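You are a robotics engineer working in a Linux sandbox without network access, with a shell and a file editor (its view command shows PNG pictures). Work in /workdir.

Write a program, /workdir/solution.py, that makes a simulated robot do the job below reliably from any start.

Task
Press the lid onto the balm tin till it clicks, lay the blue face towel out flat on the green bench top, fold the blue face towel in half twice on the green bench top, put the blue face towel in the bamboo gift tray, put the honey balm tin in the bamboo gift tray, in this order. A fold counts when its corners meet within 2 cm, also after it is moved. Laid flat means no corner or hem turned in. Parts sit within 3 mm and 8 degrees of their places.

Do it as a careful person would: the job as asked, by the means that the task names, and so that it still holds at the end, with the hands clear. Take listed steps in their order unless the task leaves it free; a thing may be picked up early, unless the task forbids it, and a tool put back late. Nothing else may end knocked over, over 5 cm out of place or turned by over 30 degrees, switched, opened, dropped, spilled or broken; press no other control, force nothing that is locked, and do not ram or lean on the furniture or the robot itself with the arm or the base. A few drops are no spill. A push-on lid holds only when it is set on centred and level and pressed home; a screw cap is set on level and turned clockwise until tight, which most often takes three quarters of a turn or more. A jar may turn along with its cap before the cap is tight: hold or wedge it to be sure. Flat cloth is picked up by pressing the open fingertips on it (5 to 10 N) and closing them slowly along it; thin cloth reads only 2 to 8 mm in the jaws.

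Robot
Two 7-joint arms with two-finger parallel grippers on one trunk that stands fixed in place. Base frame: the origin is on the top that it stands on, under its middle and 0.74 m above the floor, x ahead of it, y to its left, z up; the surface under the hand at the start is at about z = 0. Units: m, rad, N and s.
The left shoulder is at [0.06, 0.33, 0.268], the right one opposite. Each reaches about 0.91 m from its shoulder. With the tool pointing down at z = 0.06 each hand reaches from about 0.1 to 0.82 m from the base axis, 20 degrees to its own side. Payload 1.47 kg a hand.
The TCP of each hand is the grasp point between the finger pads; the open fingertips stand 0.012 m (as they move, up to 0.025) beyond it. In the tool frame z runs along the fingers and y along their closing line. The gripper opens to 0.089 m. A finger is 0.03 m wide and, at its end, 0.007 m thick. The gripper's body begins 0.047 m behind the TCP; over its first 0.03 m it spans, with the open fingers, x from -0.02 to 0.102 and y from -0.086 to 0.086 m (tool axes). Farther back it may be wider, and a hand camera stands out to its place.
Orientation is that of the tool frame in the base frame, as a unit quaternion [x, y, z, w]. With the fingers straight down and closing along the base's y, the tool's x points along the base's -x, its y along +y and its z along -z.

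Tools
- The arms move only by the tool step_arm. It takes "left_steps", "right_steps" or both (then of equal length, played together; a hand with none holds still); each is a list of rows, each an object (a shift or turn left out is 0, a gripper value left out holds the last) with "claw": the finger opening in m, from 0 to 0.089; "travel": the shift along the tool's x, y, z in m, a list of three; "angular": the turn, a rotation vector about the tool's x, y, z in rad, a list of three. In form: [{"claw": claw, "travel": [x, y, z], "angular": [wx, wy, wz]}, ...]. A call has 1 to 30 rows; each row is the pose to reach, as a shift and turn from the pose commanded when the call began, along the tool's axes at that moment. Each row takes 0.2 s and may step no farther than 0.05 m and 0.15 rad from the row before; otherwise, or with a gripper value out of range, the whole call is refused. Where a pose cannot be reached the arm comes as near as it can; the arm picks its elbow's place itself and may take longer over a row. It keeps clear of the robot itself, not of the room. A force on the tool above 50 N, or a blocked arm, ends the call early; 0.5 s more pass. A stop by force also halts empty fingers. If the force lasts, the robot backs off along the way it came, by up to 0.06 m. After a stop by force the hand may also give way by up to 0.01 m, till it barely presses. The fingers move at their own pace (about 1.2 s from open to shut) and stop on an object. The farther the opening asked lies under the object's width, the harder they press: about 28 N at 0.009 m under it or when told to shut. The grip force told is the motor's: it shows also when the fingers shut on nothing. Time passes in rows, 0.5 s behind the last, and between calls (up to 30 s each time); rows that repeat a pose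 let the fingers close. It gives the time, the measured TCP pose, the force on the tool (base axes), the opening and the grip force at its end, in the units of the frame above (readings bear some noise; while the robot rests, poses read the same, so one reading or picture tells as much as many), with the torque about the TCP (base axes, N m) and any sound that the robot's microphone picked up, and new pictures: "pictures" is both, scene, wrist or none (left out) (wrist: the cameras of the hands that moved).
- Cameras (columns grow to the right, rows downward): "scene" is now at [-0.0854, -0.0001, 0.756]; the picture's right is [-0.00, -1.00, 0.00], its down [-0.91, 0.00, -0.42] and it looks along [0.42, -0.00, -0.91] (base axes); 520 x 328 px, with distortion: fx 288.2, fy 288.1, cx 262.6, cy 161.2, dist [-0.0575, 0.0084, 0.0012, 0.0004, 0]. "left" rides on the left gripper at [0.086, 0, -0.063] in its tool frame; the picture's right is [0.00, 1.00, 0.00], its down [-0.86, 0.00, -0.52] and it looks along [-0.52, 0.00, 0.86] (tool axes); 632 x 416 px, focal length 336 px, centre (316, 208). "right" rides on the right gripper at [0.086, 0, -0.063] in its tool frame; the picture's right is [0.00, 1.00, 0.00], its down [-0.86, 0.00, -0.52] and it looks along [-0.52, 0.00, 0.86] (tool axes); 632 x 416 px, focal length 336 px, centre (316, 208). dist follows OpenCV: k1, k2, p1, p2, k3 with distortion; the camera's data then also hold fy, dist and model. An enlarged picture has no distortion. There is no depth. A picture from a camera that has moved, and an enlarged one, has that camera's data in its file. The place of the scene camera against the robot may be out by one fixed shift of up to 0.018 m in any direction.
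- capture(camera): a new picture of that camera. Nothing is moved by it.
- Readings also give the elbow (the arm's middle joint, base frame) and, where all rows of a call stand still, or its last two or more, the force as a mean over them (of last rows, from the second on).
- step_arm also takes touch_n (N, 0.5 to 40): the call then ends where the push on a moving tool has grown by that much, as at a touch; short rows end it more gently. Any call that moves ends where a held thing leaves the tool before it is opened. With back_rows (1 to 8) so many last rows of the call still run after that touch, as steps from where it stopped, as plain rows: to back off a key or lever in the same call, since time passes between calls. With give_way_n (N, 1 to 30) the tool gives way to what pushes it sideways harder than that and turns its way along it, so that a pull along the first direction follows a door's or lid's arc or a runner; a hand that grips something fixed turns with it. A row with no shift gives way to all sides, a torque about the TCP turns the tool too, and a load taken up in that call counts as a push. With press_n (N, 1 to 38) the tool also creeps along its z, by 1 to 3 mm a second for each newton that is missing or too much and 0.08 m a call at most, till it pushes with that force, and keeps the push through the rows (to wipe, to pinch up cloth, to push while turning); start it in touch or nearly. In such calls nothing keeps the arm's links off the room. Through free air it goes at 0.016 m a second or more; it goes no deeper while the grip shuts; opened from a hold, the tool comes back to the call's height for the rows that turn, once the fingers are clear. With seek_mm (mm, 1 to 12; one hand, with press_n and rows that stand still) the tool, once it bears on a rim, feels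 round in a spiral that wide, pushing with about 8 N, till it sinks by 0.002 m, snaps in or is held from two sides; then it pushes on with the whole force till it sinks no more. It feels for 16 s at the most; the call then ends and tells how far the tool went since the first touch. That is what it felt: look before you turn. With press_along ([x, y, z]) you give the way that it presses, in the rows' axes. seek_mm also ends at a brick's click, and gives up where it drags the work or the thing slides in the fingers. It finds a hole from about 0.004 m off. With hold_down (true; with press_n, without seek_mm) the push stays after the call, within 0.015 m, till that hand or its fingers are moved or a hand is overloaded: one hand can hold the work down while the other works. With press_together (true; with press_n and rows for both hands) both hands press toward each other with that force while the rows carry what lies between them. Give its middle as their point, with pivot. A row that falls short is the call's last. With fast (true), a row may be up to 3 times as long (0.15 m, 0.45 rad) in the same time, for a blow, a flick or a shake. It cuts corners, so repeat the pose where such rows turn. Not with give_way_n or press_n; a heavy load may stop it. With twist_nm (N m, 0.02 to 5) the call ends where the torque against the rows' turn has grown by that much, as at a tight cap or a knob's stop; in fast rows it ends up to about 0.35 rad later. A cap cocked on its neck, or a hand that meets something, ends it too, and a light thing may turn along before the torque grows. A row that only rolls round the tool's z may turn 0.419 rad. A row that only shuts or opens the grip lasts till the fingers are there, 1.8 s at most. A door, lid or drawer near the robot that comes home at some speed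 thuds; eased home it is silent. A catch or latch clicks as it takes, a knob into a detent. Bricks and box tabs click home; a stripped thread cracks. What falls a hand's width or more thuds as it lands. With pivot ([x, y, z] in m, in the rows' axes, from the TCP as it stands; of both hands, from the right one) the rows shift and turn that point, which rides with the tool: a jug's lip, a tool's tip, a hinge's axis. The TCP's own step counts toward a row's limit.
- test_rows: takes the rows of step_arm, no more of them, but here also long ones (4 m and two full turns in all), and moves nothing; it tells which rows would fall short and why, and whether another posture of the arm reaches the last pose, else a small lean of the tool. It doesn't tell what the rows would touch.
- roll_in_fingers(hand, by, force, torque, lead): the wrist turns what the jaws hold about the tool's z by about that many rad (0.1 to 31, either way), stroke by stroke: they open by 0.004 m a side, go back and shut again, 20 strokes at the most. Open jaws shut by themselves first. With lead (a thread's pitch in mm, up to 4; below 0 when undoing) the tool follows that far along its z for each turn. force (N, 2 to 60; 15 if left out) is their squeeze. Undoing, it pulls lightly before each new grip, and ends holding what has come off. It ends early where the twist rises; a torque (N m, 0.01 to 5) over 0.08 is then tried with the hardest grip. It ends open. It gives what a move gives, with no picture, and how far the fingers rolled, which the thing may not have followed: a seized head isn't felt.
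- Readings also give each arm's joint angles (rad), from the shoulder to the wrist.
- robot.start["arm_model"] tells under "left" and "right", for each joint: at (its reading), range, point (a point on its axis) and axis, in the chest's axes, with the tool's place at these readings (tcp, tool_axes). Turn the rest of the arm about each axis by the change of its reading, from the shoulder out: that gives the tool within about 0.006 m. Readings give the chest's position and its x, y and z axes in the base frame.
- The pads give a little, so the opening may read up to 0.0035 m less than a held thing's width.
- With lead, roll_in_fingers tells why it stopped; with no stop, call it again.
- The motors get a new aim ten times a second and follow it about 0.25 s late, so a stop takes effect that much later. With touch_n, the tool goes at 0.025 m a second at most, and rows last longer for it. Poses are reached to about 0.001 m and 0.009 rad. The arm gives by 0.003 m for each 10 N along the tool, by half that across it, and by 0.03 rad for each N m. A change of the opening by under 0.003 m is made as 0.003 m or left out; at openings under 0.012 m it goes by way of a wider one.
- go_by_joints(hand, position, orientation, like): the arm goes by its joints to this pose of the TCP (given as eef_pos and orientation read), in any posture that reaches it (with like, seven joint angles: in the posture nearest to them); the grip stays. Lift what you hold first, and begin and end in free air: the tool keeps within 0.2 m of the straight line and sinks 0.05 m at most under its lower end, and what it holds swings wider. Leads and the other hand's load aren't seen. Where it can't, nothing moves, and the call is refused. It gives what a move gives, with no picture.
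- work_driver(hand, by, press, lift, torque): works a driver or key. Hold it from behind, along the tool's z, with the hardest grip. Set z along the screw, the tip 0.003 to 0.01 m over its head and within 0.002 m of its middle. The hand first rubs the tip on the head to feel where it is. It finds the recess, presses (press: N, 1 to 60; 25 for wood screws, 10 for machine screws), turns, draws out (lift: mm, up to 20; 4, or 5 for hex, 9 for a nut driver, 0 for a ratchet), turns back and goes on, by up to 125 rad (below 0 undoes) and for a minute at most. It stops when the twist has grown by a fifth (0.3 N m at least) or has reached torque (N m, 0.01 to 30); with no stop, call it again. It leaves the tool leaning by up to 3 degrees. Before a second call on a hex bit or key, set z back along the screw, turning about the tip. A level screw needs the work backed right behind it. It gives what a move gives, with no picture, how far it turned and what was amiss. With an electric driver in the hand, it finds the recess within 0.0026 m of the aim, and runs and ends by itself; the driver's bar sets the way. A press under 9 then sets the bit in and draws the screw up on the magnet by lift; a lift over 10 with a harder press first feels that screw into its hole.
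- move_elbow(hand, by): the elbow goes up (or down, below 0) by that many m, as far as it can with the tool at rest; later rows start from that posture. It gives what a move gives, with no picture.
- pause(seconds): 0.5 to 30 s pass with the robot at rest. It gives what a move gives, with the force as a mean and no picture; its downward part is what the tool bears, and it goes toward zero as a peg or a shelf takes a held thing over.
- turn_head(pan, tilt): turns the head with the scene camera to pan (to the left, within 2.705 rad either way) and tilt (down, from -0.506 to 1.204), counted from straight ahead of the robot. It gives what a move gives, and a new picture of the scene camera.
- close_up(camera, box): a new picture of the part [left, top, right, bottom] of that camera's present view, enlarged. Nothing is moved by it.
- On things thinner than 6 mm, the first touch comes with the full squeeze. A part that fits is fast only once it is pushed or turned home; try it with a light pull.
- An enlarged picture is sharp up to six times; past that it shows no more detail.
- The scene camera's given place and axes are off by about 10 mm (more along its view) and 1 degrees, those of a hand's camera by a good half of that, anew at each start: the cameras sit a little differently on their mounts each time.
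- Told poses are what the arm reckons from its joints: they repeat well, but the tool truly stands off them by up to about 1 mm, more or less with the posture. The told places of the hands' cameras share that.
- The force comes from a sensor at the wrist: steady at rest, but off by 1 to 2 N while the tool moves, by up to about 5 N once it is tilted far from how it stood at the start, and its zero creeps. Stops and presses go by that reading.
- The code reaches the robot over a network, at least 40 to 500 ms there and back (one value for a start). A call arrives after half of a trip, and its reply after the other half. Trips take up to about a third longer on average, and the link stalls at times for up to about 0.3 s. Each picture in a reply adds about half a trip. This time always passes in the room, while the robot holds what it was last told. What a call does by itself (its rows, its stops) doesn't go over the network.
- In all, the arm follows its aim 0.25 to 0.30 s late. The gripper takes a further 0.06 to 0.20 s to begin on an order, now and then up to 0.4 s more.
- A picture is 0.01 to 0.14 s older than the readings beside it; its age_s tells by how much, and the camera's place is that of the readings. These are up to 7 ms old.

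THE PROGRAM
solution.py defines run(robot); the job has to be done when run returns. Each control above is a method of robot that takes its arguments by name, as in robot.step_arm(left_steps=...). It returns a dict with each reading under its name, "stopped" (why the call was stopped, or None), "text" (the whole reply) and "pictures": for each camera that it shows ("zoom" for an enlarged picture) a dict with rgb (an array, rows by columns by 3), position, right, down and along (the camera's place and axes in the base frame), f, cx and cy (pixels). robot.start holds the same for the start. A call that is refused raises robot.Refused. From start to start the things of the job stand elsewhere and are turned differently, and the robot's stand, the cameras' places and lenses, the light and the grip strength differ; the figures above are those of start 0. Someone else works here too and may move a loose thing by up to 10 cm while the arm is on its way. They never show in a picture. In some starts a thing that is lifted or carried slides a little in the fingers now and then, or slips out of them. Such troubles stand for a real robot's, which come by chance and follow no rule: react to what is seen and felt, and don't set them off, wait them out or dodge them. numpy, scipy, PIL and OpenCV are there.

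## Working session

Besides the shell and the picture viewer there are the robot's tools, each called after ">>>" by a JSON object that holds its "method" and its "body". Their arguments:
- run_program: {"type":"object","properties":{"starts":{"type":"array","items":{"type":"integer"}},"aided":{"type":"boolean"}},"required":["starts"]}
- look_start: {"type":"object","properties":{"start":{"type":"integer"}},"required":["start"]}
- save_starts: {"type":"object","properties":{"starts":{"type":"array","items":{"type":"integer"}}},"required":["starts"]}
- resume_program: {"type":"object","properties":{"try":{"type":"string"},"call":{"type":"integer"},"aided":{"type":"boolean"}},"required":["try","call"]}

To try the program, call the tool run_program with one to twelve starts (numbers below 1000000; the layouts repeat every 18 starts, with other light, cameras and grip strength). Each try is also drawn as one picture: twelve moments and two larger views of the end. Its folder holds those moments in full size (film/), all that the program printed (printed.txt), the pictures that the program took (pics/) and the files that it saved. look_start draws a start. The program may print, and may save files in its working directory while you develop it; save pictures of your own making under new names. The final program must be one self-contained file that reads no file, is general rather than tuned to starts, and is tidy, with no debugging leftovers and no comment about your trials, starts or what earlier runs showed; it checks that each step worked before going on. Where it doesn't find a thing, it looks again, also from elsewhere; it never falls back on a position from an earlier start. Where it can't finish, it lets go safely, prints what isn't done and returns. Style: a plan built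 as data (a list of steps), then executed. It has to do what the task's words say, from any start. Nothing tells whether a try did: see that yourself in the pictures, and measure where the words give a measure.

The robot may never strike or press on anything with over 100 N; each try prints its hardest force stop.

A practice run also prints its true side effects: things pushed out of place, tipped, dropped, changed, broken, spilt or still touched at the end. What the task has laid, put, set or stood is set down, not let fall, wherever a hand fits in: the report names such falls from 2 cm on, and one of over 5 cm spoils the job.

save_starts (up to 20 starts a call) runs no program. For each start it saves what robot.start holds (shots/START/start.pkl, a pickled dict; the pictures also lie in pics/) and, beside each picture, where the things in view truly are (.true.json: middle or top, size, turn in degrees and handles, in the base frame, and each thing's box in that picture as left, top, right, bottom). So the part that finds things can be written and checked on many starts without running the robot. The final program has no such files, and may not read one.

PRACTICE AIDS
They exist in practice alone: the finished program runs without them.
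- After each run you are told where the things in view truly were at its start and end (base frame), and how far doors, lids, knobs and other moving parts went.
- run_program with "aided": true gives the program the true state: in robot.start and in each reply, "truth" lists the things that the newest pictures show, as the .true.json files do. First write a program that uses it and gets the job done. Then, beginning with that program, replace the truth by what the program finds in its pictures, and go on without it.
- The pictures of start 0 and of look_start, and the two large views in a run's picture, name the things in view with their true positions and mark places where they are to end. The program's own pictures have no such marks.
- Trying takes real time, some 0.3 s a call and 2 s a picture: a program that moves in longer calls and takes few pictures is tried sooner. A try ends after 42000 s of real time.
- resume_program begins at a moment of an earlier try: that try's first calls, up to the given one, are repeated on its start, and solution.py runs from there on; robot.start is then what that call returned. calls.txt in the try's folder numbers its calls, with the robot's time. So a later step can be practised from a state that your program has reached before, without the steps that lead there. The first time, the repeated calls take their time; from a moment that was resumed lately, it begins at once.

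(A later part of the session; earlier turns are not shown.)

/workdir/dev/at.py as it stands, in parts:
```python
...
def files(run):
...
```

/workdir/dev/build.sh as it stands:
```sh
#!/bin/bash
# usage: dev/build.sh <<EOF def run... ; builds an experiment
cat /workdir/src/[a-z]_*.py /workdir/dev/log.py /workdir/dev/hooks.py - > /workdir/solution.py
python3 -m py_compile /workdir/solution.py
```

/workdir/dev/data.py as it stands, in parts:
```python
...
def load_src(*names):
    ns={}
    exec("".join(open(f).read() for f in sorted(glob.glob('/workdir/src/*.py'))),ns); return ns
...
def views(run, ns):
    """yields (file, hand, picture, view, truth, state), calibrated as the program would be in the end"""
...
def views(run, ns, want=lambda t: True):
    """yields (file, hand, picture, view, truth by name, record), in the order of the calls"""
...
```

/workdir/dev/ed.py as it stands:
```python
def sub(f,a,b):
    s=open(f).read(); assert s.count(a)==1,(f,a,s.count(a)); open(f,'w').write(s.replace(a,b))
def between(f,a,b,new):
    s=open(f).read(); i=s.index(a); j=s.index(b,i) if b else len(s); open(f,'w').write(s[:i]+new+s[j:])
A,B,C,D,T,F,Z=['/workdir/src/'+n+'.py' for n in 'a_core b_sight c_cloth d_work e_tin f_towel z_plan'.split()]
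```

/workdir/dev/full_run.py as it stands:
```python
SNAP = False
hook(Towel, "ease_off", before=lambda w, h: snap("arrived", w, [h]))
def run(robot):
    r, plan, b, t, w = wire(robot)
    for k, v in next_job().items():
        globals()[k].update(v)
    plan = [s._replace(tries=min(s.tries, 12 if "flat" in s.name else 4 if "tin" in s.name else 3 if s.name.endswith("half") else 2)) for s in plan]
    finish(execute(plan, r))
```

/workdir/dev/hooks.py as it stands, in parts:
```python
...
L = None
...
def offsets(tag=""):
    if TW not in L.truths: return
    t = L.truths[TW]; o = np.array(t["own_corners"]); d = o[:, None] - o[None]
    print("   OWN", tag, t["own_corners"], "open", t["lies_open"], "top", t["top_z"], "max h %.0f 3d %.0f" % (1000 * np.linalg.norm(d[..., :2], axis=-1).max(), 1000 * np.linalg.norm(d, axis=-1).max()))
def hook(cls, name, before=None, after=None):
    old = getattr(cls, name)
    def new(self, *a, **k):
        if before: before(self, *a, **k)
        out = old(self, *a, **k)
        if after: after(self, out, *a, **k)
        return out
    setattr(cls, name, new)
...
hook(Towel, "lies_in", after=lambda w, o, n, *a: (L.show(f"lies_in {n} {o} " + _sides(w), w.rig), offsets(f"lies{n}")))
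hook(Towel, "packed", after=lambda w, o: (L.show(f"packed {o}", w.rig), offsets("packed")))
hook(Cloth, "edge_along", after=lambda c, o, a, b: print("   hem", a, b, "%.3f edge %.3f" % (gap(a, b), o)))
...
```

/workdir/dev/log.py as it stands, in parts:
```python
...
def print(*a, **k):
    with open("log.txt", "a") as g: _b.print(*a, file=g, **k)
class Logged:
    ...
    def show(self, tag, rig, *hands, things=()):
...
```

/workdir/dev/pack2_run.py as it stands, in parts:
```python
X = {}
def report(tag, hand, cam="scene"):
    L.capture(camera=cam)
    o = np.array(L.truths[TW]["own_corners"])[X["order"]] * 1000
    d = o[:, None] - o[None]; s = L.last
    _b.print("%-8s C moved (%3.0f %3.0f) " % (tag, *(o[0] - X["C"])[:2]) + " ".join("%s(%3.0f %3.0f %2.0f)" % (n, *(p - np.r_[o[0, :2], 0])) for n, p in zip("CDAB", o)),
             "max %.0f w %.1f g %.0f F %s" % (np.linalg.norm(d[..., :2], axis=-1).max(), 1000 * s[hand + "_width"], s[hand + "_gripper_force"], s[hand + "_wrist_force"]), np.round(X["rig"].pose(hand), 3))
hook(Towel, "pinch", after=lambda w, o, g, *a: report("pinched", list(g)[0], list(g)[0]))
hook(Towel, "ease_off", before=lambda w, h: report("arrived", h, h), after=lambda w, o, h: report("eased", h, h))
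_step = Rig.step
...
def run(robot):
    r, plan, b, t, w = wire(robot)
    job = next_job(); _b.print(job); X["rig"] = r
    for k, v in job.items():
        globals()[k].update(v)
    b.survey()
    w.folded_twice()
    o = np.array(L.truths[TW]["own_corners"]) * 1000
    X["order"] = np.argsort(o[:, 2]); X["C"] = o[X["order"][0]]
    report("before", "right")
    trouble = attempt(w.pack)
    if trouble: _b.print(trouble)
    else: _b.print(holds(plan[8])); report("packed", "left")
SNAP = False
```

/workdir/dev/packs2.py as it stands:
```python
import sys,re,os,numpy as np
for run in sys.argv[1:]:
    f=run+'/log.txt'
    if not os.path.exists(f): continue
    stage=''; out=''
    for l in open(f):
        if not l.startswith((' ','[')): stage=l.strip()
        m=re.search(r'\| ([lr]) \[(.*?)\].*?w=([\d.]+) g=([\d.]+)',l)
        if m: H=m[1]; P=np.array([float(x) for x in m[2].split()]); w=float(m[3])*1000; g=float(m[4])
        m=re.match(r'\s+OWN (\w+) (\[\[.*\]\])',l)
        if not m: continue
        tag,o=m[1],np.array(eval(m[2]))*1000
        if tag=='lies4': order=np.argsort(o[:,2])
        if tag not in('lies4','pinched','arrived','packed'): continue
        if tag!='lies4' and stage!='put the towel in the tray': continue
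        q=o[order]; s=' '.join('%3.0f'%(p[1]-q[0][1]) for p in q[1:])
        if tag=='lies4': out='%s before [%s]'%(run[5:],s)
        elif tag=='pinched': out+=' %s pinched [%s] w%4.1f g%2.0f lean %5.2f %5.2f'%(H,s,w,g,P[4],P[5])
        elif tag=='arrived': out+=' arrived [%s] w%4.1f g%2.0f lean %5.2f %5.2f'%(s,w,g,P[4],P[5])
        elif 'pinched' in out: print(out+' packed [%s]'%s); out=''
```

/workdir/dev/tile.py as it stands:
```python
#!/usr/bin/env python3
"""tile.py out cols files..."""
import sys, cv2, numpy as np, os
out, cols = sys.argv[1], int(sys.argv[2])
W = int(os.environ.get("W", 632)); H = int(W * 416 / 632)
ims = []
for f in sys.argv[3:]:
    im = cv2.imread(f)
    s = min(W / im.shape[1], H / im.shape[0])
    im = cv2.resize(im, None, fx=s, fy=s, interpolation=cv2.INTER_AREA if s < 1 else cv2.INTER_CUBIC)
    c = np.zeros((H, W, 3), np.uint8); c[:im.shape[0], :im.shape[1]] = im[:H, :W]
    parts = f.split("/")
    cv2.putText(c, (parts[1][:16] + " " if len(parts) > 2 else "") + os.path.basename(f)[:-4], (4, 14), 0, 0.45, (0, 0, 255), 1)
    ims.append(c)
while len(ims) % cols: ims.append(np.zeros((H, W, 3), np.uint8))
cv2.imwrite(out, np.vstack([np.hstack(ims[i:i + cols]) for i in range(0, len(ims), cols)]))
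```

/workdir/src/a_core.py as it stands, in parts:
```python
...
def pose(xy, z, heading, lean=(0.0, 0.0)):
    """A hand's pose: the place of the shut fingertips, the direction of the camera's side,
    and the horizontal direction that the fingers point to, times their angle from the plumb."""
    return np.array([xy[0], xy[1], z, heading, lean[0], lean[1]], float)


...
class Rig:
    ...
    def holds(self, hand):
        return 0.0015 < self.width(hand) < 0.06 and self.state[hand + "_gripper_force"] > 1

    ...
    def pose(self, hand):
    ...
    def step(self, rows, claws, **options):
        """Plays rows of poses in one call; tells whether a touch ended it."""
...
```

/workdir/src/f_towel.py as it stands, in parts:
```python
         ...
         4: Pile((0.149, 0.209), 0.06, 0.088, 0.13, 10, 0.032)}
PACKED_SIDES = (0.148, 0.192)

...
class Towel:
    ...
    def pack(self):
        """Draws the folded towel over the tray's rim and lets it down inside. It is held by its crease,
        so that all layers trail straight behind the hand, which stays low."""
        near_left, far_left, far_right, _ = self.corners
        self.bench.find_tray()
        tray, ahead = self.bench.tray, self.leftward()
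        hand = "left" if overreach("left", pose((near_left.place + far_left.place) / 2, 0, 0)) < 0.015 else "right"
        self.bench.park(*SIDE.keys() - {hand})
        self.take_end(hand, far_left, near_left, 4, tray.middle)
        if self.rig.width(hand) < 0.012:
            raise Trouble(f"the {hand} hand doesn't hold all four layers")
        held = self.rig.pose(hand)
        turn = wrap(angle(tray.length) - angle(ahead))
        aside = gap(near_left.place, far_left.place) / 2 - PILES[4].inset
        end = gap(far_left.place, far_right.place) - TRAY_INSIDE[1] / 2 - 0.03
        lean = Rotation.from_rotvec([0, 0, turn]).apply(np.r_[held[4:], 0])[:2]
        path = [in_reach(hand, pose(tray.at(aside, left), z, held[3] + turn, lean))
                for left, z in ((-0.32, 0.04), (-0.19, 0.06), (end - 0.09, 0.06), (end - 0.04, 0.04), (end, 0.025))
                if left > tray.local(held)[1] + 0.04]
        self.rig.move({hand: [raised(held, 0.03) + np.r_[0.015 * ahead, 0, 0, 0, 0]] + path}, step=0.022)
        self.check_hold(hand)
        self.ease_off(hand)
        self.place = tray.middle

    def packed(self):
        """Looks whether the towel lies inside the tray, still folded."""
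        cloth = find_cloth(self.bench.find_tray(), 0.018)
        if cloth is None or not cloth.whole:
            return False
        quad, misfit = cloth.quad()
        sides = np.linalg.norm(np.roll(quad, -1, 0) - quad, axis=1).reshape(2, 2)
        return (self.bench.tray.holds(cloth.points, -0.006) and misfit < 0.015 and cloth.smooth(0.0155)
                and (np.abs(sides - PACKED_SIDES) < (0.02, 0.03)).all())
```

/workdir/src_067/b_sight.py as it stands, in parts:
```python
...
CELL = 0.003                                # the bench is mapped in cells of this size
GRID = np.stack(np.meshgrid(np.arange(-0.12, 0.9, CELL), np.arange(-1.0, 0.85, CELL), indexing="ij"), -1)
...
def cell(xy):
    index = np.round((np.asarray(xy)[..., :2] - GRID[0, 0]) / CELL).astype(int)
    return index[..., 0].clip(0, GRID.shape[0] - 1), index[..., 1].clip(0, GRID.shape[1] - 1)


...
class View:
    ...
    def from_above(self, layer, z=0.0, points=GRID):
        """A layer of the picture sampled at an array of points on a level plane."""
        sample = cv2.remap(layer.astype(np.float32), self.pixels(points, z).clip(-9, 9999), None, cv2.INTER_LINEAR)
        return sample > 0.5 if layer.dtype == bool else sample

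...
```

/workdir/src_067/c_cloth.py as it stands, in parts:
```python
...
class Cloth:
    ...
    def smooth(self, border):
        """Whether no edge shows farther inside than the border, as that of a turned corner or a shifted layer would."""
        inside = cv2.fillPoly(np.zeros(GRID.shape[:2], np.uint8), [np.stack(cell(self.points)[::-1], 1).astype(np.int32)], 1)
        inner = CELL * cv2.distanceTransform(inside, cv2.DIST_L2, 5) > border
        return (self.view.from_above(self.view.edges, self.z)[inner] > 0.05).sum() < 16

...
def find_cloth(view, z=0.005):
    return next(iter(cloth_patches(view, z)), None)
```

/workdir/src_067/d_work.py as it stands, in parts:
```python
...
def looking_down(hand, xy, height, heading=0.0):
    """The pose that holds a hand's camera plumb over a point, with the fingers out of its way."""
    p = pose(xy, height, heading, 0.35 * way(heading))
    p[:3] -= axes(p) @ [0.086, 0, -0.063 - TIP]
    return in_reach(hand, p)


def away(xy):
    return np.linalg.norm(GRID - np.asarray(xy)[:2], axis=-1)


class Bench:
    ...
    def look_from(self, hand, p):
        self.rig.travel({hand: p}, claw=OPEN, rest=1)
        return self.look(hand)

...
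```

View /workdir/v/a.png

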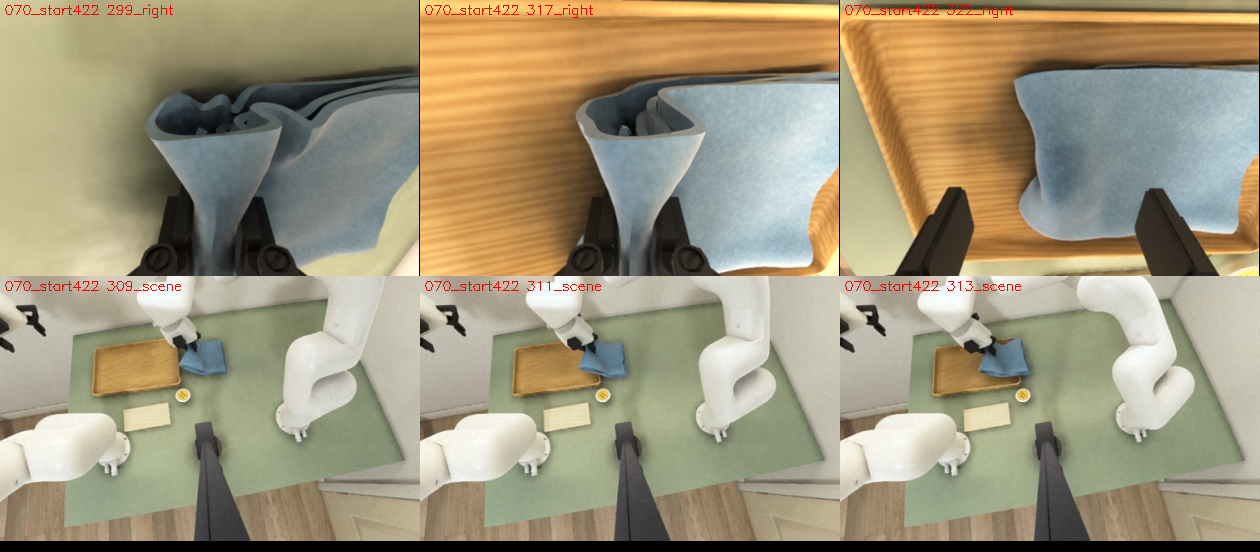

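```bash
cd /workdir && grep -n "lies_in 4" runs/066_start192/log.txt | cut -c1-80; cat > /tmp/w.py <<'EOF'
exec(open('dev/ed.py').read())
sub(F,'''                for left, z in ((-0.32, 0.04), (-0.19, 0.06), (end - 0.09, 0.06), (end - 0.04, 0.04), (end, 0.025))
''','''                for left, z in [(-0.32, 0.04), (-0.19, PATH["rim"])] + [(end + by, z) for by, z in PATH["low"]]
''')
sub(F,'''PACKED_SIDES =''','''PATH = dict(rim=0.06, low=[(-0.09, 0.06), (-0.04, 0.04), (0, 0.025)])
PACKED_SIDES =''')
sub('dev/pack2_run.py','''    else: _b.print(holds(plan[8])); report("packed", "left")
''','''    else:
        _b.print(holds(plan[8]))
        quad, _ = find_cloth(b.view, 0.018).quad()
        b.look_from("left", looking_down("left", quad[2] + [0.0, 0.0], 0.3)); L.show("close0", r); offsets("close")
        b.look_from("left", looking_down("left", quad[2] + [0.0, -0.1], 0.3)); L.show("close1", r); offsets("close")
''')
sub('dev/pack2_run.py','report("pinched", list(g)[0], list(g)[0])','report("pinched", list(g)[0])')
sub('dev/pack2_run.py','before=lambda w, h: report("arrived", h, h), after=lambda w, o, h: report("eased", h, h)','after=lambda w, o, h: report("eased", h)')
sub('dev/pack2_run.py',''', np.round(X["rig"].pose(hand), 3))''',''')''')
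EOF
cp -r src src_068; python3 /tmp/w.py; dev/build.sh < dev/pack2_run.py; cat > dev/queue.txt <<'EOF'
dict(PATH=dict(rim=0.06, low=[(0.005, 0.06), (0, 0.025)]))
dict(PATH=dict(rim=0.085, low=[(-0.02, 0.085), (0, 0.025)]))
dict(PATH=dict(rim=0.06, low=[(0.005, 0.06), (0, 0.025)]))
dict(PATH=dict(rim=0.085, low=[(-0.02, 0.085), (0, 0.025)]))
dict()
EOF
```

```text
143:[200] t=380.8 real=1201 lies_in 4 True quad [ 0.388 -0.055  0.539 -0.056  0.
158:[223] t=425.3 real=1392 lies_in 4 False quad [0.354 0.468 0.499 0.466 0.502 
270:[359] t=667.9 real=2250 lies_in 4 True quad [ 0.403 -0.061  0.553 -0.072  0.
```

>>> {"method": "resume_program", "body": {"try": "068_start422", "call": 221, "aided": true}}

```text
start 422: the program ran to its end; ended at 530 s after 48 calls; force stops 0; side effects: none; picture: runs/071_start422/film.png
truly, at the start (base frame, m): balm tin lid middle [-0.006, 0.209, 0.006], turned 130.0 degrees; blue face towel middle [0.296, -0.32, 0.021], its own corners [[0.267, -0.212, 0.003], [0.364, -0.243, 0.003], [0.333, -0.261, 0.011], [0.166, -0.358, 0.014]], 26% lying open; green bench top top [0.215, -0.095, 0.0], turned -90.0 degrees; bamboo gift tray inside top [0.373, 0.223, 0.005], turned -2.0 degrees; honey balm tin middle [0.194, 0.184, 0.022], turned -73.0 degrees; bamboo gift tray middle [0.373, 0.223, 0.014], turned -2.0 degrees; balm board middle [0.157, 0.2, 0.005], turned -90.0 degrees
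truly, at the end (base frame, m): balm tin lid middle [0.21, 0.055, 0.022], turned -134.0 degrees; blue face towel middle [0.374, 0.2, 0.019], its own corners [[0.44, 0.101, 0.02], [0.436, 0.103, 0.033], [0.44, 0.099, 0.009], [0.437, 0.103, 0.015]], 23% lying open; green bench top top [0.215, -0.095, 0.0], turned -90.0 degrees; bamboo gift tray inside top [0.373, 0.223, 0.005], turned -2.0 degrees; honey balm tin middle [0.21, 0.055, 0.013], turned -47.0 degrees; bamboo gift tray middle [0.373, 0.223, 0.014], turned -2.0 degrees; balm board middle [0.157, 0.2, 0.005], turned -90.0 degrees
{'PATH': {'rim': 0.06, 'low': [(0.005, 0.06), (0, 0.025)]}}
before   C moved (  0   0) C(  0   0  4) D( -2  -2 10) A( -1  -5 15) B( -5  -4 27) max 6 w 88.8 g 0 F [0.1, 0.3, -0.1]
pinched  C moved (  0   1) C(  0   0  4) D( -2  -2 10) A(  2   0 16) B( -2   2 28) max 4 w 18.0 g 25 F [-0.1, -2.5, 13.4]
eased    C moved (-53 623) C(  0   0  9) D( -3   4 15) A(  0   2 20) B( -4   4 33) max 6 w 85.2 g 0 F [0.4, -0.2, 0.0]
True
```

>>> {"method": "resume_program", "body": {"try": "068_start422", "call": 221, "aided": true}}

```text
start 422: the program ran to its end; ended at 533 s after 49 calls; force stops 0; side effects: none; picture: runs/072_start422/film.png
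truly, at the start (base frame, m): balm tin lid middle [-0.006, 0.209, 0.006], turned 130.0 degrees; blue face towel middle [0.296, -0.32, 0.021], its own corners [[0.267, -0.212, 0.003], [0.364, -0.243, 0.003], [0.333, -0.261, 0.011], [0.166, -0.358, 0.014]], 26% lying open; green bench top top [0.215, -0.095, 0.0], turned -90.0 degrees; bamboo gift tray inside top [0.373, 0.223, 0.005], turned -2.0 degrees; honey balm tin middle [0.194, 0.184, 0.022], turned -73.0 degrees; bamboo gift tray middle [0.373, 0.223, 0.014], turned -2.0 degrees; balm board middle [0.157, 0.2, 0.005], turned -90.0 degrees
truly, at the end (base frame, m): balm tin lid middle [0.21, 0.055, 0.022], turned -134.0 degrees; blue face towel middle [0.376, 0.201, 0.019], its own corners [[0.447, 0.107, 0.02], [0.442, 0.109, 0.033], [0.445, 0.097, 0.009], [0.442, 0.105, 0.015]], 25% lying open; green bench top top [0.215, -0.095, 0.0], turned -90.0 degrees; bamboo gift tray inside top [0.373, 0.223, 0.005], turned -2.0 degrees; honey balm tin middle [0.21, 0.055, 0.013], turned -47.0 degrees; bamboo gift tray middle [0.373, 0.223, 0.014], turned -2.0 degrees; balm board middle [0.157, 0.2, 0.005], turned -90.0 degrees
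{'PATH': {'rim': 0.085, 'low': [(-0.02, 0.085), (0, 0.025)]}}
before   C moved (  0   0) C(  0   0  4) D( -2  -2 10) A( -1  -5 15) B( -5  -4 27) max 6 w 88.8 g 0 F [0.1, 0.2, 0.0]
pinched  C moved (  0  -1) C(  0   0  4) D( -2  -2 10) A(  1   0 16) B( -3   2 28) max 4 w 18.4 g 25 F [-1.7, -3.3, 13.7]
eased    C moved (-48 621) C(  0   0  9) D( -3   8 15) A(  2  10 20) B( -3  12 33) max 12 w 84.8 g 0 F [0.1, 0.1, -0.2]
True
```

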